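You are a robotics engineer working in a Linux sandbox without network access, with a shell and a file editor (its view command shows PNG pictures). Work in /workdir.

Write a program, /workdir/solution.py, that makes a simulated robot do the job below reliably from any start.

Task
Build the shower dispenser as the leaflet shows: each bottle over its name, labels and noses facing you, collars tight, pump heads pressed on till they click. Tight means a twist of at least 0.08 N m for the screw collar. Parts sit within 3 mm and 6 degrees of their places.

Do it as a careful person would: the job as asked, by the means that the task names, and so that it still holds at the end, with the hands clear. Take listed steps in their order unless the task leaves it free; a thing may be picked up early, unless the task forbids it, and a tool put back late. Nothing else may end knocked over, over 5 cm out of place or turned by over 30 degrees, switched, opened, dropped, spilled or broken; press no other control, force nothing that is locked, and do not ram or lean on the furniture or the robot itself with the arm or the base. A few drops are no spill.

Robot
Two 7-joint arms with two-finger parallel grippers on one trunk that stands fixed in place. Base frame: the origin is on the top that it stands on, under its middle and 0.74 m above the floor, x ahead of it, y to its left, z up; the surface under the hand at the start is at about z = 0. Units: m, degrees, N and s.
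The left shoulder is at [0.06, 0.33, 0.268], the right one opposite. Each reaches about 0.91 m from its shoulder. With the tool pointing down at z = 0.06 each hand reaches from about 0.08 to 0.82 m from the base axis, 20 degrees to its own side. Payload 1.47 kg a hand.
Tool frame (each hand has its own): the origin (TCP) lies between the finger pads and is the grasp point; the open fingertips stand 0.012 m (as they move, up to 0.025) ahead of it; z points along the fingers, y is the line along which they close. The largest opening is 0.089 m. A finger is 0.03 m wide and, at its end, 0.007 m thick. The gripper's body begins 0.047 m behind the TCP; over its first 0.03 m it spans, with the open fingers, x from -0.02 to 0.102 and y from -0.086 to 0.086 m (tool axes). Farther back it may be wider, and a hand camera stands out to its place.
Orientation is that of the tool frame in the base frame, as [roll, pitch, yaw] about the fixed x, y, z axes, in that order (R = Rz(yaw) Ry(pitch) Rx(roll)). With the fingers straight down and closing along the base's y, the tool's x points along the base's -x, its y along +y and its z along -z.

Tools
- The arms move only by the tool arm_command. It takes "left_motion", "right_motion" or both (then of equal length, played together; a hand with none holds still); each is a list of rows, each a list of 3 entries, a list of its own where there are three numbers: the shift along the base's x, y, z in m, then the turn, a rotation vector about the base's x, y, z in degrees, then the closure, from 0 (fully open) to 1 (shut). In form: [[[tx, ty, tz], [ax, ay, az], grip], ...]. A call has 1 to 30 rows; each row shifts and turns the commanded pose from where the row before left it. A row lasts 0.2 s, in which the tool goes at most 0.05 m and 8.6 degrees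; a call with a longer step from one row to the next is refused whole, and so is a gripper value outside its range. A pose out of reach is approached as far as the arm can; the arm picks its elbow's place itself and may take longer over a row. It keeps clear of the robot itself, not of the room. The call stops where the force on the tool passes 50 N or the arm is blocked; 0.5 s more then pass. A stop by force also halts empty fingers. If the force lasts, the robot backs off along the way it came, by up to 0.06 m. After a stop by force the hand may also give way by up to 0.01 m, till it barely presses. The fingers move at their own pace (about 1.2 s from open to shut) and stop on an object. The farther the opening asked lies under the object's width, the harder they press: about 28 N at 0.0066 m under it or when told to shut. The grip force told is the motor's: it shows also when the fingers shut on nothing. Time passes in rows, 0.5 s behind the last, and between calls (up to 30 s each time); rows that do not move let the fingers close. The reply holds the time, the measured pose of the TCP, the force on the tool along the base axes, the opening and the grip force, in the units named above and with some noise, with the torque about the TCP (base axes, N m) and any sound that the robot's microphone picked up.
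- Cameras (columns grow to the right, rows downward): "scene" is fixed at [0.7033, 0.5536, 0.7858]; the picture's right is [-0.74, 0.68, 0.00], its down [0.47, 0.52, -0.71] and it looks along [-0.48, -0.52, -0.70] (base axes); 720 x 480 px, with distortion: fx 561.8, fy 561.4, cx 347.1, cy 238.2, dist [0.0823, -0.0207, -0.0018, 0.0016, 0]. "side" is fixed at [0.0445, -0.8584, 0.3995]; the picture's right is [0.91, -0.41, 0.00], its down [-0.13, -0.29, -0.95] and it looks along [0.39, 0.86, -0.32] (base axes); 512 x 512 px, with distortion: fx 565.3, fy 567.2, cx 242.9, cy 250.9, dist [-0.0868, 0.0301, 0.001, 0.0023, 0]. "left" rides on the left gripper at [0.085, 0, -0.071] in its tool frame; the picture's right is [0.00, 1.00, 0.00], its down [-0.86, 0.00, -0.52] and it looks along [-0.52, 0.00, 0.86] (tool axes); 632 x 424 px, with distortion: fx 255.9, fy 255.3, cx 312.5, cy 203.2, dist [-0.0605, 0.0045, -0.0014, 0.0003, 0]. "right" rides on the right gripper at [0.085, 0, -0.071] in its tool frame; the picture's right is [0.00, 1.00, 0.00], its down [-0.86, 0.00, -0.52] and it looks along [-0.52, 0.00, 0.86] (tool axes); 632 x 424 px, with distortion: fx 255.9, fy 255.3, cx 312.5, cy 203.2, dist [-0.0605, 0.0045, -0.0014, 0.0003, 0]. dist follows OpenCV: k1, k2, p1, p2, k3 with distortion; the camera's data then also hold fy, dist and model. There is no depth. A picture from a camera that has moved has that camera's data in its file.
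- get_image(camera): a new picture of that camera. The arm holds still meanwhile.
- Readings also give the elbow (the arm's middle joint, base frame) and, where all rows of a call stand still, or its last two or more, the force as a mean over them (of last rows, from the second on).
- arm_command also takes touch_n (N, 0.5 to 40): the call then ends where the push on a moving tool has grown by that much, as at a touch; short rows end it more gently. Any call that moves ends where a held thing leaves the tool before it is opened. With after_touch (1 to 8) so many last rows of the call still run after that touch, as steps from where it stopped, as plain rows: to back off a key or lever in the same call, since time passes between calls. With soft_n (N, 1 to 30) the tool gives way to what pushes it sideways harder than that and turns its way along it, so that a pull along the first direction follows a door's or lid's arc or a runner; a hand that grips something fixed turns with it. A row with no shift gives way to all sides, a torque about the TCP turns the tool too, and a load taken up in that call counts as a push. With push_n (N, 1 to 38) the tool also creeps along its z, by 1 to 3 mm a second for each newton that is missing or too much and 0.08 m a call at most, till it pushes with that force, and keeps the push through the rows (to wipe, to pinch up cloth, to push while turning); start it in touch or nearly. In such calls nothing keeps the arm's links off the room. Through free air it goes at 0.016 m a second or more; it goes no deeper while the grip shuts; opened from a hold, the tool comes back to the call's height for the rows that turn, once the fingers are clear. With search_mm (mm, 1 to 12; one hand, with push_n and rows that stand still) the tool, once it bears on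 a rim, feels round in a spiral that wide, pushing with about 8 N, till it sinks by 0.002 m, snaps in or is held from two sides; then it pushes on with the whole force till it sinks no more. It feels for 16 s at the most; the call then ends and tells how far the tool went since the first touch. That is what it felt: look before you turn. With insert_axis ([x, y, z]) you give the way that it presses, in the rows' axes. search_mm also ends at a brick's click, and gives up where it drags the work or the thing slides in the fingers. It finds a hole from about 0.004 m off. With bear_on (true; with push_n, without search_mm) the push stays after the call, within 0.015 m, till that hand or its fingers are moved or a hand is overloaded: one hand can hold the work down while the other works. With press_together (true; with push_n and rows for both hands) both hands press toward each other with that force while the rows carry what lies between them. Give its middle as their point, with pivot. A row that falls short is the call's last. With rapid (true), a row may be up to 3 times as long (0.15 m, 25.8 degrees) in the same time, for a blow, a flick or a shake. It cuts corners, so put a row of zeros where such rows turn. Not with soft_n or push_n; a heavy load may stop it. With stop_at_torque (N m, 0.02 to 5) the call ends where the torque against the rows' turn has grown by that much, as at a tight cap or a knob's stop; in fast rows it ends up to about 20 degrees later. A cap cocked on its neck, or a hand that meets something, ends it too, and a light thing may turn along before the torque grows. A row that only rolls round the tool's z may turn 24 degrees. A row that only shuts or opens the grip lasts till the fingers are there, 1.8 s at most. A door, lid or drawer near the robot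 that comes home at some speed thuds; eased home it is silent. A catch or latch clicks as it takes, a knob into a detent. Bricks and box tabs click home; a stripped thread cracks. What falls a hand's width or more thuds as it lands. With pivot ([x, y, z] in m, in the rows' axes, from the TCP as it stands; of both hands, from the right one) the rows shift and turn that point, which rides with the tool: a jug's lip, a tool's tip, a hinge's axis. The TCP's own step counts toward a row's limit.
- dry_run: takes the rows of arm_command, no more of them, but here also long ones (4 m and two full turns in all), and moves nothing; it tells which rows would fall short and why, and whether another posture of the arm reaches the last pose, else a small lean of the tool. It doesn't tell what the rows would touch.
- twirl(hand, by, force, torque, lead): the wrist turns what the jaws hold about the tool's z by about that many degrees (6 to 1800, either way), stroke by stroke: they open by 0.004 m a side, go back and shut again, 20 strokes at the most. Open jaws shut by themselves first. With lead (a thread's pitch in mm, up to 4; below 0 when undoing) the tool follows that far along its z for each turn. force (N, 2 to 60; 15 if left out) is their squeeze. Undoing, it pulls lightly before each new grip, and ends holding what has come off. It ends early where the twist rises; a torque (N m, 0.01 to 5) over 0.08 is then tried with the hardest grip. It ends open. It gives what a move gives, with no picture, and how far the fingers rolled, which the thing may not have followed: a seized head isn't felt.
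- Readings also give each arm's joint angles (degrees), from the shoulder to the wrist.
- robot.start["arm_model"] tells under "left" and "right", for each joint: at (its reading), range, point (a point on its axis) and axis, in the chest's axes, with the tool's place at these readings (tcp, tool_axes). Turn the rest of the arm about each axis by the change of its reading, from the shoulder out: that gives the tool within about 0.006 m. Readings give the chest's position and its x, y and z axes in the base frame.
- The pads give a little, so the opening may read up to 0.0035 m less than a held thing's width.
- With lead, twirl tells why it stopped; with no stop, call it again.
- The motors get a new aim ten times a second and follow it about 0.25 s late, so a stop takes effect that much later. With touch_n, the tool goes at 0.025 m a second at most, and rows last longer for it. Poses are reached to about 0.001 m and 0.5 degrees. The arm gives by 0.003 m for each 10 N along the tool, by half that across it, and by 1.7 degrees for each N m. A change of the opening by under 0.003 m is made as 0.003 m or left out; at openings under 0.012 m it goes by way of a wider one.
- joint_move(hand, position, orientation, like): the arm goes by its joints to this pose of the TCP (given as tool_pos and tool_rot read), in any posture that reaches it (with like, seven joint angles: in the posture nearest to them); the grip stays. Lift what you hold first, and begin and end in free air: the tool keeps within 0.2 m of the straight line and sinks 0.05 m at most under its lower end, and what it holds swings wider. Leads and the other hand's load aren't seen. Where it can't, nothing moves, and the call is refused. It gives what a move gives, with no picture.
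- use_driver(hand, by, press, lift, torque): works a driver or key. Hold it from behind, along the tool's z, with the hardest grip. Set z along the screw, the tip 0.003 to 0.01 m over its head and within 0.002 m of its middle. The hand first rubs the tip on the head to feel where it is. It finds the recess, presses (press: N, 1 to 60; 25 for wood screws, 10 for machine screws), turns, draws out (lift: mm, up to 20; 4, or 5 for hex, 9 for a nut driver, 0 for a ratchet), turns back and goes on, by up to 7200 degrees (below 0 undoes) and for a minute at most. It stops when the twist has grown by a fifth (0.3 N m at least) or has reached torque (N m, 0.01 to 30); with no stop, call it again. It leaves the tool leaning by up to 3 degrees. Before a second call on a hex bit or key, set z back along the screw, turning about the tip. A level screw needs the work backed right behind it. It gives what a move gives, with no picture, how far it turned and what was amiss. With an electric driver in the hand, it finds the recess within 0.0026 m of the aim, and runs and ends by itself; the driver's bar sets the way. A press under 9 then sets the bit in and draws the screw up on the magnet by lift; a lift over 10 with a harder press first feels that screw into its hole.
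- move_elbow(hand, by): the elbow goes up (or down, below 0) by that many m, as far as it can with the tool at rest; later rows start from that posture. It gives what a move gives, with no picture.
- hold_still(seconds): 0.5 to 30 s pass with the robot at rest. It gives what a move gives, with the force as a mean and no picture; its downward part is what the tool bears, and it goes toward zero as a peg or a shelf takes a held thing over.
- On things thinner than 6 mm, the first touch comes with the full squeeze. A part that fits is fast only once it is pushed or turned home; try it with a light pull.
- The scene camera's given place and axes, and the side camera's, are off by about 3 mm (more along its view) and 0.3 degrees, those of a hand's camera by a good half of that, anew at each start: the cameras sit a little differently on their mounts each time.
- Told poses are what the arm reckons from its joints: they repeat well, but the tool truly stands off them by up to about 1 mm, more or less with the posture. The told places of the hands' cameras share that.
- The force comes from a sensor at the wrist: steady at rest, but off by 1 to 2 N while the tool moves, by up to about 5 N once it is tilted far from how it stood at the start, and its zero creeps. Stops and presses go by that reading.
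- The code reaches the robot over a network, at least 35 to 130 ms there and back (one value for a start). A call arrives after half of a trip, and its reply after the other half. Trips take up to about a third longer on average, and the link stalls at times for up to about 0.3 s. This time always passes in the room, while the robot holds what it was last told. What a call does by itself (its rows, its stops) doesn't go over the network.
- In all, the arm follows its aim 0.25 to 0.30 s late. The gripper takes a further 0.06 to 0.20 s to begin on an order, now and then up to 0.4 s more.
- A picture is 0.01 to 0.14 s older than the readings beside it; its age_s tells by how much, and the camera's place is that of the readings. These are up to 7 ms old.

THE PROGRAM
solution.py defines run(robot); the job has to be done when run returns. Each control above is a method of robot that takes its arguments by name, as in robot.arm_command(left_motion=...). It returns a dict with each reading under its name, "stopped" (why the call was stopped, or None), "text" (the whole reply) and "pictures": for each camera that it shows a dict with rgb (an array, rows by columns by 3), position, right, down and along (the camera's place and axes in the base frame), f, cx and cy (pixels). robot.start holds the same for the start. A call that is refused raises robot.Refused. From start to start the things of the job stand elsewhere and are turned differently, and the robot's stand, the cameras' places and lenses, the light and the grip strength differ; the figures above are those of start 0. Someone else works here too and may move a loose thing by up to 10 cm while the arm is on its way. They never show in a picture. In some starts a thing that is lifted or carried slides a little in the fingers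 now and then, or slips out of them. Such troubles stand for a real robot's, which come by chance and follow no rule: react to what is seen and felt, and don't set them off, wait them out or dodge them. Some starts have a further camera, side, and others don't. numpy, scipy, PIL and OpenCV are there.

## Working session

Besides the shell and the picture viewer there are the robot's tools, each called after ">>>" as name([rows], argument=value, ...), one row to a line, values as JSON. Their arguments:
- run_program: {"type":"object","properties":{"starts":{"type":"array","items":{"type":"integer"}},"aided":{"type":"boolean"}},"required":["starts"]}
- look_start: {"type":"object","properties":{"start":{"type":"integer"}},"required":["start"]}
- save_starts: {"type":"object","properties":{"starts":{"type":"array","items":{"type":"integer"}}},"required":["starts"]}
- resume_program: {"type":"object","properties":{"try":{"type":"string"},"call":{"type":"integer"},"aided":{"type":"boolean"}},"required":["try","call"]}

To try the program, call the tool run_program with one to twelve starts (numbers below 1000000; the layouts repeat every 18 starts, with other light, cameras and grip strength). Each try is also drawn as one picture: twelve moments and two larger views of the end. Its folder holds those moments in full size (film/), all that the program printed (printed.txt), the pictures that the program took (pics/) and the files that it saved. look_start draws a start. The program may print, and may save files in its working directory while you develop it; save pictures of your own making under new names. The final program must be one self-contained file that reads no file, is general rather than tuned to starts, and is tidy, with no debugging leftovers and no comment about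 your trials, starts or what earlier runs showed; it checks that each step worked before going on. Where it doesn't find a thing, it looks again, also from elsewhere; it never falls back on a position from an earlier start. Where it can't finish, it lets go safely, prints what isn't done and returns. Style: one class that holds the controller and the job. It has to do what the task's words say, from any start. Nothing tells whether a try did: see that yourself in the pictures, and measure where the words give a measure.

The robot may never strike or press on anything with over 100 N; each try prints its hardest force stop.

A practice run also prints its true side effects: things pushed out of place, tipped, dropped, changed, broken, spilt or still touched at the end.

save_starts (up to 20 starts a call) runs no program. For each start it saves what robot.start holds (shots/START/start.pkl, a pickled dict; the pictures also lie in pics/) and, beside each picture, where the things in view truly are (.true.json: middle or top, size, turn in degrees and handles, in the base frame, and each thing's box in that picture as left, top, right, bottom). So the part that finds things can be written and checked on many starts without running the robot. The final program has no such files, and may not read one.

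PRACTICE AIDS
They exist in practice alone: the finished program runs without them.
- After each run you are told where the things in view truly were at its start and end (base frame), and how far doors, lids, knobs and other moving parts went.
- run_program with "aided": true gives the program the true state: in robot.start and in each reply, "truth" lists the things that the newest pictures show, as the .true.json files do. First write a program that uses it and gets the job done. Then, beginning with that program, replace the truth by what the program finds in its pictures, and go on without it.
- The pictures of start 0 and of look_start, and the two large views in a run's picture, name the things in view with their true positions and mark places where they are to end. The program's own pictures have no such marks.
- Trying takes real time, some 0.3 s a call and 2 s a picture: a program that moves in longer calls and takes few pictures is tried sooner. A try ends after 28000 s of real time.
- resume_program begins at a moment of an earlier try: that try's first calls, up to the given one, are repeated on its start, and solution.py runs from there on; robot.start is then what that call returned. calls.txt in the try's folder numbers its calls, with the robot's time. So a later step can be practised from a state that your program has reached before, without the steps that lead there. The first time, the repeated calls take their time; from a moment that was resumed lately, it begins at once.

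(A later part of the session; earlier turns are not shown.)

>>> run_program(starts=[178,182,183,184,185,186,187,188,189,190,191,192], aided=true)

```text
start 178: the program ran to its end; ended at 1904 s after 843 calls; force stops 0; side effects: none; picture: runs/028_start178/film.png
truly, at the start (base frame, m): slate holder middle [0.229, 0.096, 0.068], turned -148.0 degrees; square green bottle middle [0.377, 0.476, 0.068], turned 132.0 degrees; square cream bottle middle [0.387, 0.365, 0.068], turned 179.0 degrees; square brown bottle middle [0.275, 0.358, 0.076], turned -80.0 degrees; locking bar middle [0.213, 0.395, 0.02], turned -89.0 degrees; dip-tube pump middle [0.34, -0.125, 0.088], turned -90.0 degrees; dip-tube pump middle [0.34, -0.18, 0.088], turned -90.0 degrees; dip-tube pump middle [0.34, -0.235, 0.088], turned -90.0 degrees; screw collar middle [0.223, -0.126, 0.019], turned 180.0 degrees; pump head middle [0.264, -0.056, 0.011], turned -87.0 degrees; screw collar middle [0.27, -0.18, 0.019], turned -90.0 degrees; pump head middle [0.202, -0.18, 0.019], turned -90.0 degrees; screw collar middle [0.173, -0.248, 0.019], turned -34.0 degrees; pump head middle [0.243, -0.299, 0.011], turned -1.0 degrees; dispenser leaflet middle [0.509, 0.054, 0.133], turned -94.0 degrees; pump board middle [0.27, -0.18, 0.065], turned -90.0 degrees
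truly, at the end (base frame, m): slate holder middle [0.298, 0.121, 0.068], turned -90.0 degrees; square green bottle middle [0.299, 0.187, 0.082], turned -90.0 degrees; square cream bottle middle [0.299, 0.121, 0.082], turned -90.0 degrees; square brown bottle middle [0.299, 0.056, 0.082], turned -90.0 degrees; locking bar middle [0.298, 0.121, 0.125], turned -91.0 degrees; dip-tube pump middle [0.299, 0.187, 0.107], turned 8.0 degrees; dip-tube pump middle [0.298, 0.055, 0.107], turned -41.0 degrees; dip-tube pump middle [0.299, 0.122, 0.107], turned 8.0 degrees; screw collar middle [0.299, 0.187, 0.143], turned 103.0 degrees; pump head middle [0.284, 0.187, 0.184], turned -90.0 degrees; screw collar middle [0.299, 0.121, 0.143], turned -76.0 degrees; pump head middle [0.284, 0.122, 0.184], turned -90.0 degrees; screw collar middle [0.299, 0.056, 0.143], turned 49.0 degrees; pump head middle [0.283, 0.055, 0.184], turned -90.0 degrees; bottle board middle [0.258, 0.396, 0.008], turned -89.0 degrees
Trouble: the holder isn't where it was.
Trouble: the cream slipped out of the left hand.
Trouble: the pump slipped out of the right hand.
Trouble: no camera gets a close view of the pump.
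The dispenser is built.

start 182: the program ran to its end; ended at 1710 s after 780 calls; force stops 0; side effects: none; picture: runs/028_start182/film.png
truly, at the start (base frame, m): slate holder middle [0.262, -0.01, 0.068], turned -42.0 degrees; square green bottle middle [0.394, 0.261, 0.068], turned -129.0 degrees; square cream bottle middle [0.278, 0.205, 0.076], turned -22.0 degrees; square brown bottle middle [0.289, 0.315, 0.076], turned -84.0 degrees; locking bar middle [0.204, 0.306, 0.02], turned -84.0 degrees; dip-tube pump middle [0.34, -0.225, 0.088], turned -90.0 degrees; dip-tube pump middle [0.34, -0.28, 0.088], turned -90.0 degrees; dip-tube pump middle [0.34, -0.335, 0.088], turned -90.0 degrees; screw collar middle [0.27, -0.225, 0.019], turned -90.0 degrees; pump head middle [0.191, -0.221, 0.019], turned -73.0 degrees; screw collar middle [0.27, -0.28, 0.019], turned -90.0 degrees; pump head middle [0.202, -0.28, 0.019], turned -90.0 degrees; screw collar middle [0.264, -0.356, 0.019], turned -112.0 degrees; pump head middle [0.202, -0.335, 0.019], turned -90.0 degrees; pump board middle [0.27, -0.28, 0.065], turned -90.0 degrees; dispenser leaflet middle [0.519, -0.052, 0.133], turned -90.0 degrees
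truly, at the end (base frame, m): slate holder middle [0.313, 0.006, 0.068], turned -90.0 degrees; square green bottle middle [0.314, 0.072, 0.082], turned -89.0 degrees; square cream bottle middle [0.314, 0.005, 0.082], turned -90.0 degrees; square brown bottle middle [0.314, -0.06, 0.082], turned -90.0 degrees; locking bar middle [0.313, 0.005, 0.125], turned -90.0 degrees; dip-tube pump middle [0.313, 0.071, 0.107], turned 5.0 degrees; dip-tube pump middle [0.314, 0.005, 0.107], turned -2.0 degrees; dip-tube pump middle [0.315, -0.06, 0.107], turned 176.0 degrees; screw collar middle [0.314, 0.072, 0.143], turned -42.0 degrees; pump head middle [0.299, -0.06, 0.183], turned -90.0 degrees; screw collar middle [0.314, 0.005, 0.143], turned 160.0 degrees; pump head middle [0.297, 0.071, 0.184], turned -89.0 degrees; screw collar middle [0.314, -0.06, 0.143], turned -3.0 degrees; pump head middle [0.298, 0.005, 0.185], turned -91.0 degrees; bottle board middle [0.249, 0.311, 0.008], turned -84.0 degrees; pump board middle [0.27, -0.28, 0.065], turned -90.0 degrees
Trouble: the left arm finds no free way.
The dispenser is built.

start 183: the program ran to its end; ended at 1566 s after 668 calls; force stops 0; side effects: none; picture: runs/028_start183/film.png
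truly, at the start (base frame, m): slate holder middle [0.253, 0.003, 0.068], turned -85.0 degrees; square green bottle middle [0.291, 0.3, 0.076], turned -23.0 degrees; square cream bottle middle [0.286, 0.379, 0.076], turned 149.0 degrees; square brown bottle middle [0.393, 0.349, 0.068], turned 125.0 degrees; locking bar middle [0.215, 0.29, 0.02], turned -90.0 degrees; dip-tube pump middle [0.34, -0.225, 0.088], turned -90.0 degrees; dip-tube pump middle [0.34, -0.28, 0.088], turned -90.0 degrees; dip-tube pump middle [0.34, -0.335, 0.088], turned -90.0 degrees; screw collar middle [0.266, -0.179, 0.017], turned -151.0 degrees; pump head middle [0.202, -0.225, 0.019], turned -90.0 degrees; screw collar middle [0.27, -0.28, 0.019], turned -90.0 degrees; pump head middle [0.202, -0.28, 0.019], turned -90.0 degrees; screw collar middle [0.281, -0.334, 0.019], turned 57.0 degrees; pump head middle [0.176, -0.362, 0.019], turned -99.0 degrees; dispenser leaflet middle [0.506, -0.012, 0.133], turned -93.0 degrees; pump board middle [0.27, -0.28, 0.065], turned -90.0 degrees
truly, at the end (base frame, m): slate holder middle [0.294, 0.018, 0.068], turned -90.0 degrees; square green bottle middle [0.294, 0.084, 0.082], turned -89.0 degrees; square cream bottle middle [0.294, 0.018, 0.082], turned -91.0 degrees; square brown bottle middle [0.294, -0.048, 0.082], turned -90.0 degrees; locking bar middle [0.293, 0.018, 0.125], turned 90.0 degrees; dip-tube pump middle [0.294, 0.084, 0.107], turned 0.0 degrees; dip-tube pump middle [0.294, 0.017, 0.107], turned -8.0 degrees; dip-tube pump middle [0.295, -0.048, 0.107], turned -7.0 degrees; screw collar middle [0.294, -0.048, 0.143], turned -165.0 degrees; pump head middle [0.279, 0.084, 0.184], turned -90.0 degrees; screw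 collar middle [0.294, 0.084, 0.143], turned -45.0 degrees; pump head middle [0.279, -0.049, 0.184], turned -88.0 degrees; screw collar middle [0.294, 0.018, 0.143], turned 3.0 degrees; pump head middle [0.279, 0.017, 0.184], turned -90.0 degrees; pump board middle [0.27, -0.28, 0.065], turned -90.0 degrees
The dispenser is built.

start 184: the program ran to its end; ended at 1541 s after 684 calls; force stops 0; side effects: none; picture: runs/028_start184/film.png
truly, at the start (base frame, m): slate holder middle [0.371, -0.07, 0.068], turned -77.0 degrees; square green bottle middle [0.377, 0.132, 0.076], turned 77.0 degrees; square cream bottle middle [0.457, 0.287, 0.023], turned -27.0 degrees; square brown bottle middle [0.442, 0.214, 0.068], turned 10.0 degrees; locking bar middle [0.265, 0.24, 0.02], turned -90.0 degrees; dip-tube pump middle [0.39, -0.275, 0.088], turned -90.0 degrees; dip-tube pump middle [0.39, -0.33, 0.088], turned -90.0 degrees; dip-tube pump middle [0.39, -0.385, 0.088], turned -90.0 degrees; screw collar middle [0.338, -0.245, 0.019], turned 77.0 degrees; pump head middle [0.265, -0.17, 0.011], turned 6.0 degrees; screw collar middle [0.32, -0.33, 0.019], turned -90.0 degrees; pump head middle [0.245, -0.351, 0.019], turned -117.0 degrees; screw collar middle [0.262, -0.436, 0.016], turned 163.0 degrees; pump head middle [0.17, -0.23, 0.011], turned -5.0 degrees; pump board middle [0.32, -0.33, 0.065], turned -90.0 degrees; dispenser leaflet middle [0.571, -0.078, 0.133], turned -91.0 degrees
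truly, at the end (base frame, m): slate holder middle [0.371, -0.057, 0.068], turned -89.0 degrees; square green bottle middle [0.371, 0.01, 0.082], turned -89.0 degrees; square cream bottle middle [0.371, -0.057, 0.082], turned -88.0 degrees; square brown bottle middle [0.372, -0.123, 0.082], turned -89.0 degrees; locking bar middle [0.371, -0.057, 0.125], turned -89.0 degrees; dip-tube pump middle [0.371, 0.01, 0.107], turned 80.0 degrees; dip-tube pump middle [0.371, -0.057, 0.107], turned -37.0 degrees; dip-tube pump middle [0.371, -0.123, 0.107], turned 13.0 degrees; screw collar middle [0.371, 0.01, 0.143], turned -67.0 degrees; pump head middle [0.355, 0.009, 0.183], turned -89.0 degrees; screw collar middle [0.371, -0.057, 0.143], turned 118.0 degrees; pump head middle [0.356, -0.057, 0.184], turned -89.0 degrees; screw collar middle [0.372, -0.123, 0.143], turned -112.0 degrees; pump head middle [0.356, -0.123, 0.184], turned -88.0 degrees; pump board middle [0.32, -0.33, 0.065], turned -90.0 degrees
The dispenser is built.

start 185: the program ran to its end; ended at 4813 s after 1688 calls; force stops 0; side effects: none; picture: runs/028_start185/film.png
truly, at the start (base frame, m): slate holder middle [0.281, -0.005, 0.068], turned 29.0 degrees; square green bottle middle [0.441, 0.278, 0.068], turned 21.0 degrees; square cream bottle middle [0.351, 0.411, 0.076], turned -90.0 degrees; square brown bottle middle [0.441, 0.423, 0.068], turned -17.0 degrees; locking bar middle [0.265, 0.326, 0.02], turned -90.0 degrees; dip-tube pump middle [0.39, -0.175, 0.088], turned -90.0 degrees; dip-tube pump middle [0.39, -0.23, 0.088], turned -90.0 degrees; dip-tube pump middle [0.39, -0.285, 0.088], turned -90.0 degrees; screw collar middle [0.32, -0.175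, 0.019], turned -90.0 degrees; pump head middle [0.252, -0.175, 0.019], turned -90.0 degrees; screw collar middle [0.32, -0.23, 0.019], turned -90.0 degrees; pump head middle [0.252, -0.23, 0.019], turned -90.0 degrees; screw collar middle [0.334, -0.303, 0.019], turned 140.0 degrees; pump head middle [0.199, -0.337, 0.009], turned -98.0 degrees; pump board middle [0.32, -0.23, 0.065], turned -90.0 degrees; dispenser leaflet middle [0.552, -0.035, 0.133], turned -85.0 degrees
truly, at the end (base frame, m): slate holder middle [0.308, 0.04, 0.068], turned -90.0 degrees; square green bottle middle [0.308, 0.107, 0.082], turned -90.0 degrees; square cream bottle middle [0.308, 0.041, 0.082], turned -91.0 degrees; square brown bottle middle [0.309, -0.026, 0.082], turned -90.0 degrees; locking bar middle [0.308, 0.04, 0.125], turned 91.0 degrees; dip-tube pump middle [0.308, 0.107, 0.107], turned 158.0 degrees; dip-tube pump middle [0.308, 0.04, 0.107], turned -3.0 degrees; dip-tube pump middle [0.309, -0.025, 0.107], turned -11.0 degrees; screw collar middle [0.308, 0.107, 0.143], turned -46.0 degrees; pump head middle [0.293, 0.106, 0.184], turned -90.0 degrees; screw collar middle [0.308, 0.041, 0.143], turned -86.0 degrees; pump head middle [0.293, 0.04, 0.184], turned -90.0 degrees; screw collar middle [0.309, -0.026, 0.143], turned -170.0 degrees; pump head middle [0.14, -0.312, 0.011], turned -6.0 degrees; bottle board middle [0.31, 0.326, 0.008], turned -90.0 degrees
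Trouble: the head slipped out of the right hand.
Trouble: the right hand didn't get hold of a head.
Trouble: the right hand didn't get hold of a head.
Trouble: the right hand didn't get hold of a head.
Trouble: the right hand didn't get hold of a head.
Trouble: the right hand didn't get hold of a head.
Trouble: the right hand didn't get hold of a head.
Trouble: the right hand didn't get hold of a head.
Trouble: the right hand didn't get hold of a head.
Trouble: the right hand didn't get hold of a head.
Trouble: no hand gets a good grip on a head.
Trouble: no hand gets a good grip on a head.
Not fitted: head.

start 186: the program ran to its end; ended at 1567 s after 711 calls; force stops 0; side effects: none; picture: runs/028_start186/film.png
truly, at the start (base frame, m): slate holder middle [0.348, -0.059, 0.068], turned -11.0 degrees; square green bottle middle [0.382, 0.271, 0.076], turned -178.0 degrees; square cream bottle middle [0.483, 0.326, 0.068], turned 161.0 degrees; square brown bottle middle [0.514, 0.222, 0.023], turned -96.0 degrees; locking bar middle [0.315, 0.24, 0.02], turned -90.0 degrees; dip-tube pump middle [0.44, -0.275, 0.088], turned -90.0 degrees; dip-tube pump middle [0.44, -0.33, 0.088], turned -90.0 degrees; dip-tube pump middle [0.44, -0.385, 0.088], turned -90.0 degrees; screw collar middle [0.325, -0.224, 0.016], turned 40.0 degrees; pump head middle [0.302, -0.275, 0.019], turned -90.0 degrees; screw collar middle [0.37, -0.33, 0.019], turned -90.0 degrees; pump head middle [0.242, -0.33, 0.008], turned -99.0 degrees; screw collar middle [0.392, -0.432, 0.017], turned 128.0 degrees; pump head middle [0.289, -0.395, 0.019], turned -177.0 degrees; yellow t-shirt middle [0.606, -0.492, 0.031], its own corners (two of the hem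, then the upper outer ends) [[0.574, -0.503, 0.009], [0.6, -0.51, 0.001], [0.664, -0.578, 0.001], [0.579, -0.392, 0.002]], the middle of its top edge [0.649, -0.475, 0.002], 22% lying open; pump board middle [0.37, -0.33, 0.065], turned -90.0 degrees
truly, at the end (base frame, m): slate holder middle [0.415, -0.045, 0.068], turned -90.0 degrees; square green bottle middle [0.415, 0.021, 0.082], turned -89.0 degrees; square cream bottle middle [0.416, -0.045, 0.082], turned -90.0 degrees; square brown bottle middle [0.416, -0.111, 0.082], turned -90.0 degrees; locking bar middle [0.415, -0.045, 0.125], turned 90.0 degrees; dip-tube pump middle [0.415, 0.022, 0.107], turned -65.0 degrees; dip-tube pump middle [0.416, -0.045, 0.107], turned -11.0 degrees; dip-tube pump middle [0.415, -0.111, 0.107], turned 103.0 degrees; screw collar middle [0.415, 0.021, 0.143], turned 126.0 degrees; pump head middle [0.4, 0.022, 0.184], turned -90.0 degrees; screw collar middle [0.416, -0.045, 0.143], turned -47.0 degrees; pump head middle [0.4, -0.111, 0.184], turned -91.0 degrees; screw collar middle [0.416, -0.111, 0.143], turned -129.0 degrees; pump head middle [0.4, -0.045, 0.184], turned -91.0 degrees
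The dispenser is built.

start 187: the program ran to its end; ended at 1661 s after 699 calls; force stops 0; side effects: none; picture: runs/028_start187/film.png
truly, at the start (base frame, m): slate holder middle [0.305, 0.047, 0.068], turned 100.0 degrees; square green bottle middle [0.327, 0.233, 0.076], turned 102.0 degrees; square cream bottle middle [0.3, 0.425, 0.076], turned -90.0 degrees; square brown bottle middle [0.395, 0.311, 0.068], turned -64.0 degrees; locking bar middle [0.215, 0.34, 0.02], turned -90.0 degrees; dip-tube pump middle [0.34, -0.175, 0.088], turned -90.0 degrees; dip-tube pump middle [0.34, -0.23, 0.088], turned -90.0 degrees; dip-tube pump middle [0.34, -0.285, 0.088], turned -90.0 degrees; screw collar middle [0.27, -0.175, 0.019], turned -90.0 degrees; pump head middle [0.195, -0.158, 0.019], turned -79.0 degrees; screw collar middle [0.27, -0.23, 0.019], turned -90.0 degrees; pump head middle [0.202, -0.23, 0.019], turned -90.0 degrees; screw collar middle [0.291, -0.301, 0.019], turned -30.0 degrees; pump head middle [0.202, -0.285, 0.019], turned -90.0 degrees; dispenser leaflet middle [0.512, 0.006, 0.133], turned -90.0 degrees; pump board middle [0.27, -0.23, 0.065], turned -90.0 degrees
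truly, at the end (base frame, m): slate holder middle [0.312, 0.047, 0.068], turned -90.0 degrees; square green bottle middle [0.312, 0.113, 0.082], turned -91.0 degrees; square cream bottle middle [0.313, 0.047, 0.082], turned -90.0 degrees; square brown bottle middle [0.313, -0.019, 0.082], turned -90.0 degrees; locking bar middle [0.312, 0.047, 0.125], turned -90.0 degrees; dip-tube pump middle [0.312, 0.112, 0.107], turned 4.0 degrees; dip-tube pump middle [0.313, 0.047, 0.107], turned -12.0 degrees; dip-tube pump middle [0.313, -0.019, 0.107], turned -3.0 degrees; screw collar middle [0.312, 0.113, 0.143], turned -46.0 degrees; pump head middle [0.296, 0.112, 0.184], turned -91.0 degrees; screw collar middle [0.313, 0.047, 0.143], turned 131.0 degrees; pump head middle [0.297, 0.047, 0.184], turned -90.0 degrees; screw collar middle [0.313, -0.019, 0.143], turned 7.0 degrees; pump head middle [0.297, -0.019, 0.184], turned -89.0 degrees; bottle board middle [0.26, 0.34, 0.008], turned -90.0 degrees
The dispenser is built.

start 188: the program ran to its end; ended at 1389 s after 626 calls; force stops 0; side effects: none; picture: runs/028_start188/film.png
truly, at the start (base frame, m): slate holder middle [0.352, -0.039, 0.068], turned -153.0 degrees; square green bottle middle [0.495, 0.213, 0.068], turned 55.0 degrees; square cream bottle middle [0.368, 0.17, 0.076], turned -148.0 degrees; square brown bottle middle [0.489, 0.312, 0.068], turned 111.0 degrees; locking bar middle [0.3, 0.234, 0.02], turned -95.0 degrees; dip-tube pump middle [0.44, -0.275, 0.088], turned -90.0 degrees; dip-tube pump middle [0.44, -0.33, 0.088], turned -90.0 degrees; dip-tube pump middle [0.44, -0.385, 0.088], turned -90.0 degrees; screw collar middle [0.374, -0.259,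 0.019], turned 93.0 degrees; pump head middle [0.302, -0.275, 0.019], turned -90.0 degrees; screw collar middle [0.37, -0.33, 0.019], turned -90.0 degrees; pump head middle [0.306, -0.344, 0.019], turned 73.0 degrees; screw collar middle [0.385, -0.422, 0.019], turned -118.0 degrees; pump head middle [0.31, -0.408, 0.02], turned 162.0 degrees; pump board middle [0.37, -0.33, 0.065], turned -90.0 degrees; dispenser leaflet middle [0.618, -0.083, 0.133], turned -92.0 degrees
truly, at the end (base frame, m): slate holder middle [0.337, -0.054, 0.068], turned -90.0 degrees; square green bottle middle [0.337, 0.012, 0.082], turned -89.0 degrees; square cream bottle middle [0.337, -0.053, 0.082], turned -90.0 degrees; square brown bottle middle [0.337, -0.12, 0.082], turned -90.0 degrees; locking bar middle [0.336, -0.054, 0.125], turned 90.0 degrees; dip-tube pump middle [0.337, 0.013, 0.107], turned 150.0 degrees; dip-tube pump middle [0.337, -0.053, 0.107], turned 86.0 degrees; dip-tube pump middle [0.337, -0.12, 0.107], turned 1.0 degrees; screw collar middle [0.337, 0.012, 0.143], turned 93.0 degrees; pump head middle [0.322, 0.013, 0.184], turned -91.0 degrees; screw collar middle [0.337, -0.053, 0.143], turned -77.0 degrees; pump head middle [0.322, -0.053, 0.185], turned -90.0 degrees; screw collar middle [0.337, -0.12, 0.143], turned 91.0 degrees; pump head middle [0.321, -0.12, 0.184], turned -90.0 degrees
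The dispenser is built.

start 189: the program ran to its end; ended at 1630 s after 719 calls; force stops 0; side effects: none; picture: runs/028_start189/film.png
truly, at the start (base frame, m): slate holder middle [0.35, -0.001, 0.068], turned -169.0 degrees; square green bottle middle [0.486, 0.242, 0.068], turned -113.0 degrees; square cream bottle middle [0.411, 0.147, 0.076], turned 34.0 degrees; square brown bottle middle [0.413, 0.33, 0.076], turned 102.0 degrees; locking bar middle [0.315, 0.24, 0.02], turned -90.0 degrees; dip-tube pump middle [0.44, -0.275, 0.088], turned -90.0 degrees; dip-tube pump middle [0.44, -0.33, 0.088], turned -90.0 degrees; dip-tube pump middle [0.44, -0.385, 0.088], turned -90.0 degrees; screw collar middle [0.37, -0.275, 0.019], turned -90.0 degrees; pump head middle [0.302, -0.275, 0.019], turned -90.0 degrees; screw collar middle [0.342, -0.379, 0.019], turned -114.0 degrees; pump head middle [0.302, -0.33, 0.019], turned -90.0 degrees; screw collar middle [0.276, -0.408, 0.019], turned -63.0 degrees; pump head middle [0.285, -0.21, 0.01], turned 167.0 degrees; dispenser leaflet middle [0.615, -0.085, 0.133], turned -88.0 degrees; bottle board middle [0.36, 0.24, 0.008], turned -90.0 degrees
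truly, at the end (base frame, m): slate holder middle [0.41, -0.059, 0.068], turned -89.0 degrees; square green bottle middle [0.41, 0.007, 0.082], turned -90.0 degrees; square cream bottle middle [0.41, -0.059, 0.082], turned -88.0 degrees; square brown bottle middle [0.411, -0.125, 0.082], turned -90.0 degrees; locking bar middle [0.41, -0.059, 0.125], turned -89.0 degrees; dip-tube pump middle [0.41, 0.006, 0.107], turned -52.0 degrees; dip-tube pump middle [0.41, -0.059, 0.107], turned 54.0 degrees; dip-tube pump middle [0.411, -0.125, 0.107], turned -38.0 degrees; screw collar middle [0.41, 0.007, 0.143], turned -46.0 degrees; pump head middle [0.394, -0.059, 0.184], turned -89.0 degrees; screw collar middle [0.41, -0.059, 0.143], turned -143.0 degrees; pump head middle [0.396, -0.126, 0.184], turned -89.0 degrees; screw collar middle [0.411, -0.125, 0.143], turned -104.0 degrees; pump head middle [0.395, 0.006, 0.184], turned -90.0 degrees
Trouble: the brown slipped out of the left hand.
The dispenser is built.

start 190: the program ran to its end; ended at 1730 s after 740 calls; force stops 0; side effects: none; picture: runs/028_start190/film.png
truly, at the start (base frame, m): slate holder middle [0.29, -0.109, 0.068], turned -91.0 degrees; square green bottle middle [0.475, 0.165, 0.023], turned 118.0 degrees; square cream bottle middle [0.36, 0.267, 0.076], turned -92.0 degrees; square brown bottle middle [0.485, 0.234, 0.023], turned -69.0 degrees; locking bar middle [0.272, 0.185, 0.02], turned -92.0 degrees; dip-tube pump middle [0.39, -0.325, 0.088], turned -90.0 degrees; dip-tube pump middle [0.39, -0.38, 0.088], turned -90.0 degrees; dip-tube pump middle [0.39, -0.435, 0.088], turned -90.0 degrees; screw collar middle [0.326, -0.286, 0.019], turned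 -27.0 degrees; pump head middle [0.274, -0.289, 0.011], turned 5.0 degrees; screw collar middle [0.212, -0.322, 0.017], turned -107.0 degrees; pump head middle [0.252, -0.38, 0.019], turned -90.0 degrees; screw collar middle [0.315, -0.487, 0.016], turned 70.0 degrees; pump head middle [0.251, -0.451, 0.019], turned -93.0 degrees; dispenser leaflet middle [0.558, -0.125, 0.133], turned -90.0 degrees; bottle board middle [0.317, 0.184, 0.008], turned -92.0 degrees
truly, at the end (base frame, m): slate holder middle [0.347, -0.094, 0.068], turned -90.0 degrees; square green bottle middle [0.346, -0.028, 0.082], turned -90.0 degrees; square cream bottle middle [0.347, -0.094, 0.082], turned -91.0 degrees; square brown bottle middle [0.347, -0.16, 0.082], turned -90.0 degrees; locking bar middle [0.346, -0.094, 0.125], turned 90.0 degrees; dip-tube pump middle [0.346, -0.028, 0.107], turned -24.0 degrees; dip-tube pump middle [0.347, -0.093, 0.107], turned -23.0 degrees; dip-tube pump middle [0.347, -0.16, 0.107], turned -11.0 degrees; screw collar middle [0.346, -0.028, 0.143], turned 123.0 degrees; pump head middle [0.33, -0.028, 0.184], turned -90.0 degrees; screw collar middle [0.347, -0.16, 0.143], turned -72.0 degrees; pump head middle [0.332, -0.093, 0.184], turned -89.0 degrees; screw collar middle [0.347, -0.094, 0.143], turned -106.0 degrees; pump head middle [0.332, -0.16, 0.184], turned -90.0 degrees; pump board middle [0.32, -0.38, 0.065], turned -90.0 degrees
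The dispenser is built.

start 191: the program ran to its end; ended at 1782 s after 776 calls; force stops 0; side effects: none; picture: runs/028_start191/film.png
truly, at the start (base frame, m): slate holder middle [0.235, 0.104, 0.068], turned -100.0 degrees; square green bottle middle [0.372, 0.194, 0.023], turned 158.0 degrees; square cream bottle middle [0.36, 0.421, 0.073], turned 135.0 degrees; square brown bottle middle [0.374, 0.34, 0.068], turned 165.0 degrees; locking bar middle [0.215, 0.39, 0.02], turned -90.0 degrees; dip-tube pump middle [0.34, -0.125, 0.088], turned -90.0 degrees; dip-tube pump middle [0.34, -0.18, 0.088], turned -90.0 degrees; dip-tube pump middle [0.34, -0.235, 0.088], turned -90.0 degrees; screw collar middle [0.291, -0.129, 0.019], turned -29.0 degrees; pump head middle [0.197, -0.077, 0.019], turned -144.0 degrees; screw collar middle [0.362, -0.288, 0.016], turned -93.0 degrees; pump head middle [0.149, -0.151, 0.011], turned -78.0 degrees; screw collar middle [0.272, -0.264, 0.019], turned 31.0 degrees; pump head middle [0.189, -0.265, 0.019], turned -41.0 degrees; pump board middle [0.27, -0.18, 0.065], turned -90.0 degrees; yellow t-shirt middle [0.506, -0.342, 0.031], its own corners (two of the hem, then the upper outer ends) [[0.474, -0.353, 0.009], [0.5, -0.36, 0.001], [0.564, -0.428, 0.001], [0.479, -0.242, 0.002]], the middle of its top edge [0.55, -0.325, 0.002], 22% lying open
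truly, at the end (base frame, m): slate holder middle [0.235, 0.104, 0.068], turned -89.0 degrees; square green bottle middle [0.234, 0.17, 0.082], turned -89.0 degrees; square cream bottle middle [0.235, 0.105, 0.082], turned -89.0 degrees; square brown bottle middle [0.235, 0.038, 0.082], turned -89.0 degrees; locking bar middle [0.234, 0.104, 0.125], turned 91.0 degrees; dip-tube pump middle [0.235, 0.17, 0.107], turned 4.0 degrees; dip-tube pump middle [0.234, 0.105, 0.107], turned 1.0 degrees; dip-tube pump middle [0.236, 0.038, 0.107], turned 11.0 degrees; screw collar middle [0.235, 0.105, 0.143], turned 6.0 degrees; pump head middle [0.219, 0.169, 0.184], turned -89.0 degrees; screw collar middle [0.234, 0.17, 0.143], turned -117.0 degrees; pump head middle [0.219, 0.105, 0.183], turned -90.0 degrees; screw collar middle [0.235, 0.038, 0.143], turned -88.0 degrees; pump head middle [0.22, 0.038, 0.184], turned -89.0 degrees; bottle board middle [0.26, 0.39, 0.008], turned -90.0 degrees
Trouble: the left hand didn't get hold of a green.
The dispenser is built.

start 192: the program ran to its end; ended at 1475 s after 652 calls; force stops 0; side effects: none; picture: runs/028_start192/film.png
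truly, at the start (base frame, m): slate holder middle [0.354, -0.097, 0.068], turned 37.0 degrees; square green bottle middle [0.469, 0.083, 0.068], turned 176.0 degrees; square cream bottle middle [0.386, 0.256, 0.076], turned 16.0 degrees; square brown bottle middle [0.369, 0.159, 0.076], turned 96.0 degrees; locking bar middle [0.301, 0.18, 0.02], turned -86.0 degrees; dip-tube pump middle [0.44, -0.325, 0.088], turned -90.0 degrees; dip-tube pump middle [0.44, -0.38, 0.088], turned -90.0 degrees; dip-tube pump middle [0.44, -0.435, 0.088], turned -90.0 degrees; screw collar middle [0.366, -0.247, 0.011], turned 91.0 degrees; pump head middle [0.375, -0.314, 0.019], turned -148.0 degrees; screw collar middle [0.37, -0.38, 0.019], turned -90.0 degrees; pump head middle [0.262, -0.313, 0.011], turned 177.0 degrees; screw collar middle [0.387, -0.464, 0.019], turned -58.0 degrees; pump head middle [0.301, -0.533, 0.011], turned -86.0 degrees; dispenser leaflet middle [0.617, -0.121, 0.133], turned -89.0 degrees; pump board middle [0.37, -0.38, 0.065], turned -90.0 degrees
truly, at the end (base frame, m): slate holder middle [0.22, -0.066, 0.068], turned -91.0 degrees; square green bottle middle [0.221, -0.001, 0.082], turned -90.0 degrees; square cream bottle middle [0.22, -0.065, 0.082], turned -91.0 degrees; square brown bottle middle [0.22, -0.133, 0.082], turned -90.0 degrees; locking bar middle [0.22, -0.066, 0.125], turned -91.0 degrees; dip-tube pump middle [0.222, 0.0, 0.107], turned 91.0 degrees; dip-tube pump middle [0.221, -0.066, 0.107], turned 171.0 degrees; dip-tube pump middle [0.22, -0.132, 0.107], turned -1.0 degrees; screw collar middle [0.221, -0.001, 0.143], turned 156.0 degrees; pump head middle [0.205, -0.066, 0.184], turned -90.0 degrees; screw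 collar middle [0.22, -0.065, 0.143], turned -135.0 degrees; pump head middle [0.206, 0.0, 0.184], turned -91.0 degrees; screw collar middle [0.22, -0.133, 0.143], turned -72.0 degrees; pump head middle [0.204, -0.132, 0.184], turned -90.0 degrees; pump board middle [0.37, -0.38, 0.065], turned -90.0 degrees
The dispenser is built.
```

```bash
cd /workdir; grep -n "Trouble\|!! \|< study\|< way_to_grip\|< take\|> set_down\|> hand_over\|> rake" runs/028_start185/log.txt | tail -90 | cut -c1-210
```

```text
1377:1045  2541  > rake head [ 139.5 -311.6   10.9] y-5.4 t180.0 q0.60 right
1398:1064  2614  < study cpu2 head [ 139.3 -311.6   10.7] y-5.5 t180.0 q0.61 ERR [-0.7  0.4 -0.3] dy0.5 truetilt 180 
1399:1064  2614  < way_to_grip cpu14 
1400:1064  2614  > rake head [ 139.3 -311.6   10.7] y-5.5 t180.0 q0.61 right
1422:1084  2687  < study cpu2 head [ 139.4 -311.3   10.6] y-5.6 t180.0 q0.58 ERR [-0.6  0.7 -0.4] dy0.4 truetilt 180 
1423:1084  2687  < way_to_grip cpu9 way(right fin=False open=0.050 cost=28.5 dir=[-7.2  1.1  6.8])
1435:1094  2719   !! take the right hand didn't get hold of a head
1474:1127  2776  < study cpu2 head [ 139.1 -311.5   10.5] y-5.5 t180.0 q0.58 ERR [-0.9  0.5 -0.5] dy0.5 truetilt 180 
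1475:1127  2776  < way_to_grip cpu14 way(right fin=False open=0.057 cost=41.9 dir=[-5.7  0.2  8.2])
1487:1137  2812   !! take the right hand didn't get hold of a head
1526:1170  2864  < study cpu2 head [ 139.3 -311.6   10.8] y-5.3 t180.0 q0.56 ERR [-0.7  0.4 -0.2] dy0.7 truetilt 180 
1527:1170  2864  < way_to_grip cpu15 
1528:1170  2864  > rake head [ 139.3 -311.6   10.8] y-5.3 t180.0 q0.56 right
1549:1189  2937  < study cpu2 head [ 139.4 -311.4   10.8] y-5.4 t180.0 q0.61 ERR [-0.6  0.6 -0.2] dy0.6 truetilt 180 
1550:1189  2937  < way_to_grip cpu15 
1551:1189  2937  > rake head [ 139.4 -311.4   10.8] y-5.4 t180.0 q0.61 right
1572:1208  3010  < study cpu2 head [ 139.6 -311.7   11.2] y-5.4 t180.0 q0.62 ERR [-0.4  0.3  0.2] dy0.6 truetilt 180 
1573:1208  3010  < way_to_grip cpu15 
1574:1208  3010  > rake head [ 139.6 -311.7   11.2] y-5.4 t180.0 q0.62 right
1597:1229  3086  < study cpu2 head [ 139.5 -311.5   10.7] y-5.4 t180.0 q0.61 ERR [-0.5  0.5 -0.3] dy0.6 truetilt 180 
1598:1229  3086  < way_to_grip cpu15 
1599:1229  3086  > rake head [ 139.5 -311.5   10.7] y-5.4 t180.0 q0.61 right
1620:1248  3159  < study cpu2 head [ 139.5 -311.6   10.7] y-5.4 t180.0 q0.62 ERR [-0.5  0.4 -0.3] dy0.6 truetilt 180 
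1621:1248  3159  < way_to_grip cpu15 
1622:1248  3159  > rake head [ 139.5 -311.6   10.7] y-5.4 t180.0 q0.62 right
1643:1267  3230  < study cpu2 head [ 139.7 -311.5   11.3] y-5.4 t180.0 q0.60 ERR [-0.3  0.5  0.3] dy0.6 truetilt 180 
1644:1267  3230  < way_to_grip cpu15 
1645:1267  3230  > rake head [ 139.7 -311.5   11.3] y-5.4 t180.0 q0.60 right
1666:1286  3304  < study cpu2 head [ 139.5 -311.6   10.8] y-5.5 t180.0 q0.61 ERR [-0.5  0.4 -0.2] dy0.5 truetilt 180 
1667:1286  3304  < way_to_grip cpu14 
1668:1286  3304  > rake head [ 139.5 -311.6   10.8] y-5.5 t180.0 q0.61 right
1689:1305  3377  < study cpu2 head [ 139.5 -311.5   11.1] y-5.4 t180.0 q0.62 ERR [-0.5  0.5  0.1] dy0.6 truetilt 180 
1690:1305  3377  < way_to_grip cpu15 
1691:1305  3377  > rake head [ 139.5 -311.5   11.1] y-5.4 t180.0 q0.62 right
1712:1324  3452  < study cpu2 head [ 139.4 -311.7   10.8] y-5.5 t180.0 q0.60 ERR [-0.6  0.3 -0.2] dy0.5 truetilt 180 
1713:1324  3452  < way_to_grip cpu15 
1714:1324  3452  > rake head [ 139.4 -311.7   10.8] y-5.5 t180.0 q0.60 right
1735:1343  3527  < study cpu2 head [ 139.5 -311.6   10.9] y-5.4 t180.0 q0.60 ERR [-0.5  0.4 -0.1] dy0.6 truetilt 180 
1736:1343  3527  < way_to_grip cpu15 
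1737:1343  3527  > rake head [ 139.5 -311.6   10.9] y-5.4 t180.0 q0.60 right
1758:1362  3600  < study cpu5 head [ 139.3 -311.5   10.5] y-5.3 t180.0 q0.64 ERR [-0.7  0.5 -0.5] dy0.7 truetilt 180 
1759:1362  3600  < way_to_grip cpu14 
1760:1362  3600  > rake head [ 139.3 -311.5   10.5] y-5.3 t180.0 q0.64 right
1781:1381  3677  < study cpu2 head [ 139.5 -311.6   10.8] y-5.5 t180.0 q0.61 ERR [-0.5  0.4 -0.2] dy0.5 truetilt 180 
1782:1381  3677  < way_to_grip cpu15 
1783:1381  3677  > rake head [ 139.5 -311.6   10.8] y-5.5 t180.0 q0.61 right
1803:1399  3748  < study cpu2 head [ 139.2 -311.5   10.8] y-5.4 t180.0 q0.62 ERR [-0.8  0.5 -0.2] dy0.6 truetilt 180 
1804:1399  3748  < way_to_grip cpu14 
1805:1399  3748  > rake head [ 139.2 -311.5   10.8] y-5.4 t180.0 q0.62 right
1816:1409  3807  !! do_step no hand gets a good grip on a head
1856:1442  3871  < study cpu2 head [ 139.2 -311.7   10.8] y-5.6 t180.0 q0.57 ERR [-0.8  0.3 -0.2] dy0.4 truetilt 180 
1857:1442  3871  < way_to_grip cpu14 
1858:1442  3871  > rake head [ 139.2 -311.7   10.8] y-5.6 t180.0 q0.57 right
1879:1461  3945  < study cpu2 head [ 139.6 -311.5   11. ] y-5.4 t180.0 q0.63 ERR [-0.4  0.5  0. ] dy0.6 truetilt 180 
1880:1461  3945  < way_to_grip cpu14 
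1881:1461  3945  > rake head [ 139.6 -311.5   11. ] y-5.4 t180.0 q0.63 right
1902:1480  4020  < study cpu2 head [ 139.6 -311.6   11. ] y-5.4 t180.0 q0.62 ERR [-0.4  0.4  0. ] dy0.6 truetilt 180 
1903:1480  4020  < way_to_grip cpu14 
1904:1480  4020  > rake head [ 139.6 -311.6   11. ] y-5.4 t180.0 q0.62 right
1925:1499  4093  < study cpu2 head [ 139.4 -311.4   10.8] y-5.4 t180.0 q0.62 ERR [-0.6  0.6 -0.2] dy0.6 truetilt 180 
1926:1499  4093  < way_to_grip cpu13 
1927:1499  4093  > rake head [ 139.4 -311.4   10.8] y-5.4 t180.0 q0.62 right
1948:1518  4163  < study cpu2 head [ 139.5 -311.6   10.8] y-5.3 t180.0 q0.62 ERR [-0.5  0.4 -0.2] dy0.7 truetilt 180 
1949:1518  4163  < way_to_grip cpu14 
1950:1518  4163  > rake head [ 139.5 -311.6   10.8] y-5.3 t180.0 q0.62 right
1971:1537  4237  < study cpu2 head [ 139.4 -311.7   10.6] y-5.4 t180.0 q0.61 ERR [-0.6  0.3 -0.4] dy0.6 truetilt 180 
1972:1537  4237  < way_to_grip cpu13 
1973:1537  4237  > rake head [ 139.4 -311.7   10.6] y-5.4 t180.0 q0.61 right
1994:1556  4306  < study cpu2 head [ 139.5 -311.6   10.8] y-5.5 t180.0 q0.60 ERR [-0.5  0.4 -0.2] dy0.5 truetilt 180 
1995:1556  4306  < way_to_grip cpu14 
1996:1556  4306  > rake head [ 139.5 -311.6   10.8] y-5.5 t180.0 q0.60 right
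2018:1576  4381  < study cpu2 head [ 139.5 -311.6   10.7] y-5.4 t180.0 q0.62 ERR [-0.5  0.4 -0.3] dy0.6 truetilt 180 
2019:1576  4381  < way_to_grip cpu15 
2020:1576  4381  > rake head [ 139.5 -311.6   10.7] y-5.4 t180.0 q0.62 right
2041:1595  4455  < study cpu2 head [ 139.3 -311.6   10.6] y-5.4 t180.0 q0.62 ERR [-0.7  0.4 -0.4] dy0.6 truetilt 180 
2042:1595  4455  < way_to_grip cpu13 
2043:1595  4455  > rake head [ 139.3 -311.6   10.6] y-5.4 t180.0 q0.62 right
2065:1615  4529  < study cpu2 head [ 139.4 -311.5   10.5] y-5.4 t180.0 q0.57 ERR [-0.6  0.5 -0.5] dy0.6 truetilt 180 
2066:1615  4529  < way_to_grip cpu14 
2067:1615  4529  > rake head [ 139.4 -311.5   10.5] y-5.4 t180.0 q0.57 right
2090:1636  4604  < study cpu2 head [ 139.4 -311.5   10.8] y-5.3 t180.0 q0.62 ERR [-0.6  0.5 -0.2] dy0.7 truetilt 180 
2091:1636  4604  < way_to_grip cpu13 
2092:1636  4604  > rake head [ 139.4 -311.5   10.8] y-5.3 t180.0 q0.62 right
2114:1656  4677  < study cpu2 head [ 139.5 -311.7   10.9] y-5.6 t180.0 q0.61 ERR [-0.5  0.3 -0.1] dy0.4 truetilt 180 
2115:1656  4677  < way_to_grip cpu13 
2116:1656  4677  > rake head [ 139.5 -311.7   10.9] y-5.6 t180.0 q0.61 right
2138:1676  4750  < study cpu2 head [ 139.6 -311.5   10.8] y-5.4 t180.0 q0.61 ERR [-0.4  0.5 -0.2] dy0.6 truetilt 180 
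2139:1676  4750  < way_to_grip cpu13 
2140:1676  4750  > rake head [ 139.6 -311.5   10.8] y-5.4 t180.0 q0.61 right
2151:1686  4807  !! do_step no hand gets a good grip on a head
```

```bash
cd /workdir && cat src/d_arm.py | sed -n 60,175p; cat ex.sh sv.py
```

```text
    The bite is how far the fingertips reach past the place of contact. A final grip is one that the part
    can be fitted with.
    """
    ways = []
    for place, bite, closing, tilt, aside in itertools.product(contacts, bites, closings, tilts, asides):
        contact = shift(np.array(place) * MM) @ down(closing - 90, tilt)
        ways.append(Record(final=final, rest=None, width=width * MM, contact=contact,
                           frame=contact @ shift(aside * MM, 0, bite * MM - fingertip(width * MM)),
                           cost=cost + (place != contacts[0]) + (bites[0] - bite) / 6 + abs(aside) / 20))
    return ways


ROUND, SQUARE, LEANS = range(0, 360, 15), range(0, 360, 90), range(-30, 31, 10)
STEEP, FROM_BELOW = (-55, -42, 42, 55), (*range(70, 140, 15), 160, 180, -160, *range(-70, -140, -15))
BAR_PLACES = [(x, 0, 4) for x in (0, -66, 66)]
GRIPS = {
    **dict.fromkeys(BOTTLES, grips(True, 0, 46, [(0, 0, 100)], (23,), (90, 270), (0, 12, -12))
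                    + grips(False, 0, 46, [(0, 0, 100)], (23,), (0, 180))
                    + grips(False, 1, 46, [(0, 0, z) for z in (70, 85, 55)], (9, 3, -6), SQUARE, (30, -30, *STEEP))
                    + grips(False, 4, 46, [(0, 0, 82)], (12, -2), SQUARE, (70, -70, 80, -80, 90, -90))),
    "bar": grips(True, 0, 40, BAR_PLACES, (9, 6.5, 4.5, 2.3, 1.3, 0.3), (90, 270), LEANS[1:-1])
    + grips(True, 1, 40, BAR_PLACES, (0,), (90, 270), (30, -30, 38, -38)),
    "pump": grips(True, 0, 14, [(0, 0, 9)], (4.5,), ROUND)
    + grips(False, 0, 15, [(0, 0, -16)], (4, 1), ROUND, FROM_BELOW, (0, 4, -4)),
    "collar": grips(True, 0, 32, [(0, 0, 15)], (12, 9, 6, 3), ROUND, LEANS)
    + grips(False, 0, 32, [(0, 0, 18)], (5, 2), ROUND, STEEP)
    + grips(False, 0, 32, [(0, 0, 5)], (5, 2), ROUND, FROM_BELOW, (0, 9, -9)),
    "head": grips(True, 0, 24, [(0, 0, 17)], (13, 9, 6, 3.5), (0, 180), LEANS)
    + grips(True, 0.5, 24, [(0, 0, 17)], (8, 3.5), (20, -20, 160, 200), LEANS)
    + grips(False, 0, 24, [(0, 0, 17)], (4, 1), (0, 20, 40, -20, -40, 180, 160, 140, 200, 220),
            (*LEANS, *STEEP), (0, 8, -8))
    + grips(False, 0, 16, [(0, 0, 5)], (4.5, 2), ROUND, FROM_BELOW, (0, 6, -6, 10, -10)),
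}
# Pitch, roll and sideways shift of the rough grips on a small part.
PINCH_LEANS = [*itertools.product((0, 15, -15, 28, -28, 40, -40), (0, 15, -15, 28, -28), (0,)), (52, 0, 0), (-52, 0, 0),
               (-63, 0, 0), *itertools.product((9, -9), (0, 9, -9), (9, -9))]
ACROSS = (90, -90, 75, -75, 105, -105, 60, -60, 120, -120)
LONG_PINCHES = {
    **dict.fromkeys(BOTTLES, grips(False, 12, 46, [(0, 0, z) for z in (55, 35, 75, 18, 90)],
                                   (9, -4, -12), SQUARE, ACROSS)
                    + grips(False, 18, 21.6, [(0, 0, 122)], (8, 3), ROUND, ACROSS[:6])),
    "bar": grips(False, 12, 40, [(x, 0, 4) for x in (95, -95, 117, -117)], (6.5, 2.3, 0), (90, 270), LEANS),
    "pump": [grip for width, z in ((15, -20), (7.5, 31), (5, -52), (5, -80), (5, -108))
             for grip in grips(False, 12 + abs(z) / 30, width, [(0, 0, z)], (3, 1), ROUND, ACROSS[:6])],
}


def pinches(part):
    """Rough grips on a part, whichever way it lies: good enough to lay it down elsewhere."""
    rest = moved(part.pose, -np.r_[middle_of(part)[:2], carry(part.pose, part.shape.corners)[:, 2].min()])
    if part.kind in LONG_PINCHES:
        return [Record(**{**vars(grip), "rest": rest}) for grip in LONG_PINCHES[part.kind]]
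    ways = []
    level = shift(part.shape.middle * Z) @ inverse(moved(rest, -rest[:3, 3])) @ turn(Z, heading(rest[:3, 2]))
    for closing, (pitch, roll, aside) in itertools.product(range(10, 360, 20), PINCH_LEANS):
        yaw, pitch, roll = (closing, pitch, roll) + bool(part.failures) * CHANCE.uniform(-1, 1, 3) * (10, 6, 4)
        axes = level @ down(yaw, pitch) @ turn(X, roll) @ shift(np.clip(aside - pitch / 4, -10, 10) * MM, 0, 0)
        local = carry(inverse(axes), part.shape.skin)
        _, span, depth = local[abs(local[:, 0]) < 0.017].T
        width, contact = np.ptp(span), axes @ shift(0, (span.min() + span.max()) / 2, 0)
        needed = max(depth[abs(span - end) < 0.001].min() for end in (span.min(), span.max()))
        ways += [Record(final=False, rest=rest, width=width, contact=contact,
                        cost=5 + (width - bite) / 0.003 + abs(aside) / 9,
                        frame=contact @ shift(0, 0, bite - fingertip(width)))
                 for bite in (0.005, 0.002, -0.002, -0.004) if width < 0.036 and bite > min(needed + 0.003, 0.001)]
    return ways


def lift_of(part):
    """How far a part has to be lifted straight up to come free."""
    return 0.135 if part.kind == "pump" else 0.012


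def floor_room(things, points):
    """How far points lie from the footprints of some things."""
    cell, corner = 0.004, np.array([-0.1, -0.6])
    taken = np.zeros((225, 300), np.uint8)
    taken[0, 0] = 1
    for thing in things:
        for piece in thing.shape.solids:
            footprint = ((carry(thing.pose, piece.corners)[:, :2] - corner) / cell).round().astype(np.int32)
            cv2.fillConvexPoly(taken, cv2.convexHull(footprint[:, ::-1].copy()), 1)
    room = cell * (ndimage.distance_transform_edt(1 - taken) - ndimage.distance_transform_edt(taken))
    return ndimage.map_coordinates(room, np.moveaxis((points - corner) / cell, -1, 0), order=1, cval=-1)


def slide_path(holder, obstacles):
    """Poses by which the holder slides, with the most room, till it stands well with its names to the robot."""
    steps, yaws = np.arange(-12, 13) * 0.015, FACING + np.arange(0, 360, 10)
    places = holder.pose[:2, 3] + np.stack(np.meshgrid(steps, steps, indexing="ij"), -1)
    spots = np.stack(np.meshgrid(np.linspace(-0.125, 0.125, 15), np.linspace(-0.045, 0.045, 5), 0), -1).reshape(-1, 3)
    covered = np.array([places[:, :, None] + carry(turn(Z, yaw), spots)[:, :2] for yaw in yaws])
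    least = floor_room(obstacles, covered).min(-1)
    beyond = np.maximum(abs(places - (0.36, 0)) - (0.05, 0.08), 0).sum(-1)
    price = 1 + (np.maximum(0.025 - least, 0) / 0.006) ** 2 + 100 * np.maximum(beyond - 0.08, 0)
    price[:, (0, -1)] = price[:, :, (0, -1)] = np.inf
    ending = np.full(price.shape, np.inf)
    ending[0] = 300 * beyond + 150 * np.maximum(0.05 - least[0], 0)
    for kinds, wanted in ((("collar", "head"), 0.11), (BOTTLES + ("leaflet",), 0.07)):
        room = floor_room([thing for thing in obstacles if thing.kind in kinds], covered[0]).min(-1)
        ending[0] += (np.maximum(wanted - room, 0) / 0.012) ** 2
    moves = [sign * axis for axis in np.eye(3, dtype=int) for sign in (1, -1)]
    total = ending
    for _ in range(80):
        total = np.minimum.reduce([total] + [np.roll(total + price, -move, (0, 1, 2)) for move in moves])
    path = [np.array([round((heading(holder.pose[:3, 0]) - FACING) / 10) % 36, 12, 12])]
    while total[tuple(path[-1])] < ending[tuple(path[-1])]:
        path.append(min(((path[-1] + move) % price.shape for move in moves),
                        key=lambda node: total[tuple(node)] + price[tuple(node)]))
    return [shift(*places[i, j], 0) @ turn(Z, yaws[k]) for k, i, j in path]


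# sh ex.sh RUN from to [width]
awk -v a=$2 -v b=$3 '($1>=a && $1<=b)' /workdir/runs/$1/log.txt | grep -v picture | sed 's/  */ /g; s/it found no way there; nothing moved/noway/; s/ \. arm_c//; s/\[ /[/g; s/truetilt/tt/' | cut -c1-${4:-130}
# python sv.py RUN:N[:kind] ... : logged views with the outlines of the known things -> /tmp/plan.png
from core import *
import sys
ims=[]
for a in sys.argv[1:]:
    run,n,*k=a.split(':'); v=view(run,int(n)); im=np.ascontiguousarray(v.rgb[:,:,::-1])
    for t in v.things:
        if k and t.kind not in k: continue
        P,N,C=outline(t,v,[o for o in v.things if o is not t]+v.arms)
        for p in project(v,P): cv2.circle(im,(int(p[0]),int(p[1])),1,(255,0,255),-1)
    ims.append(cv2.resize(im[::-1,::-1],None,fx=.7,fy=.7,interpolation=cv2.INTER_AREA))
while len(ims)>3 and len(ims)%3: ims.append(ims[0]*0)
cv2.imwrite('/tmp/plan.png',np.vstack([np.hstack(ims[i:i+3]) for i in range(0,len(ims),3)]))
```

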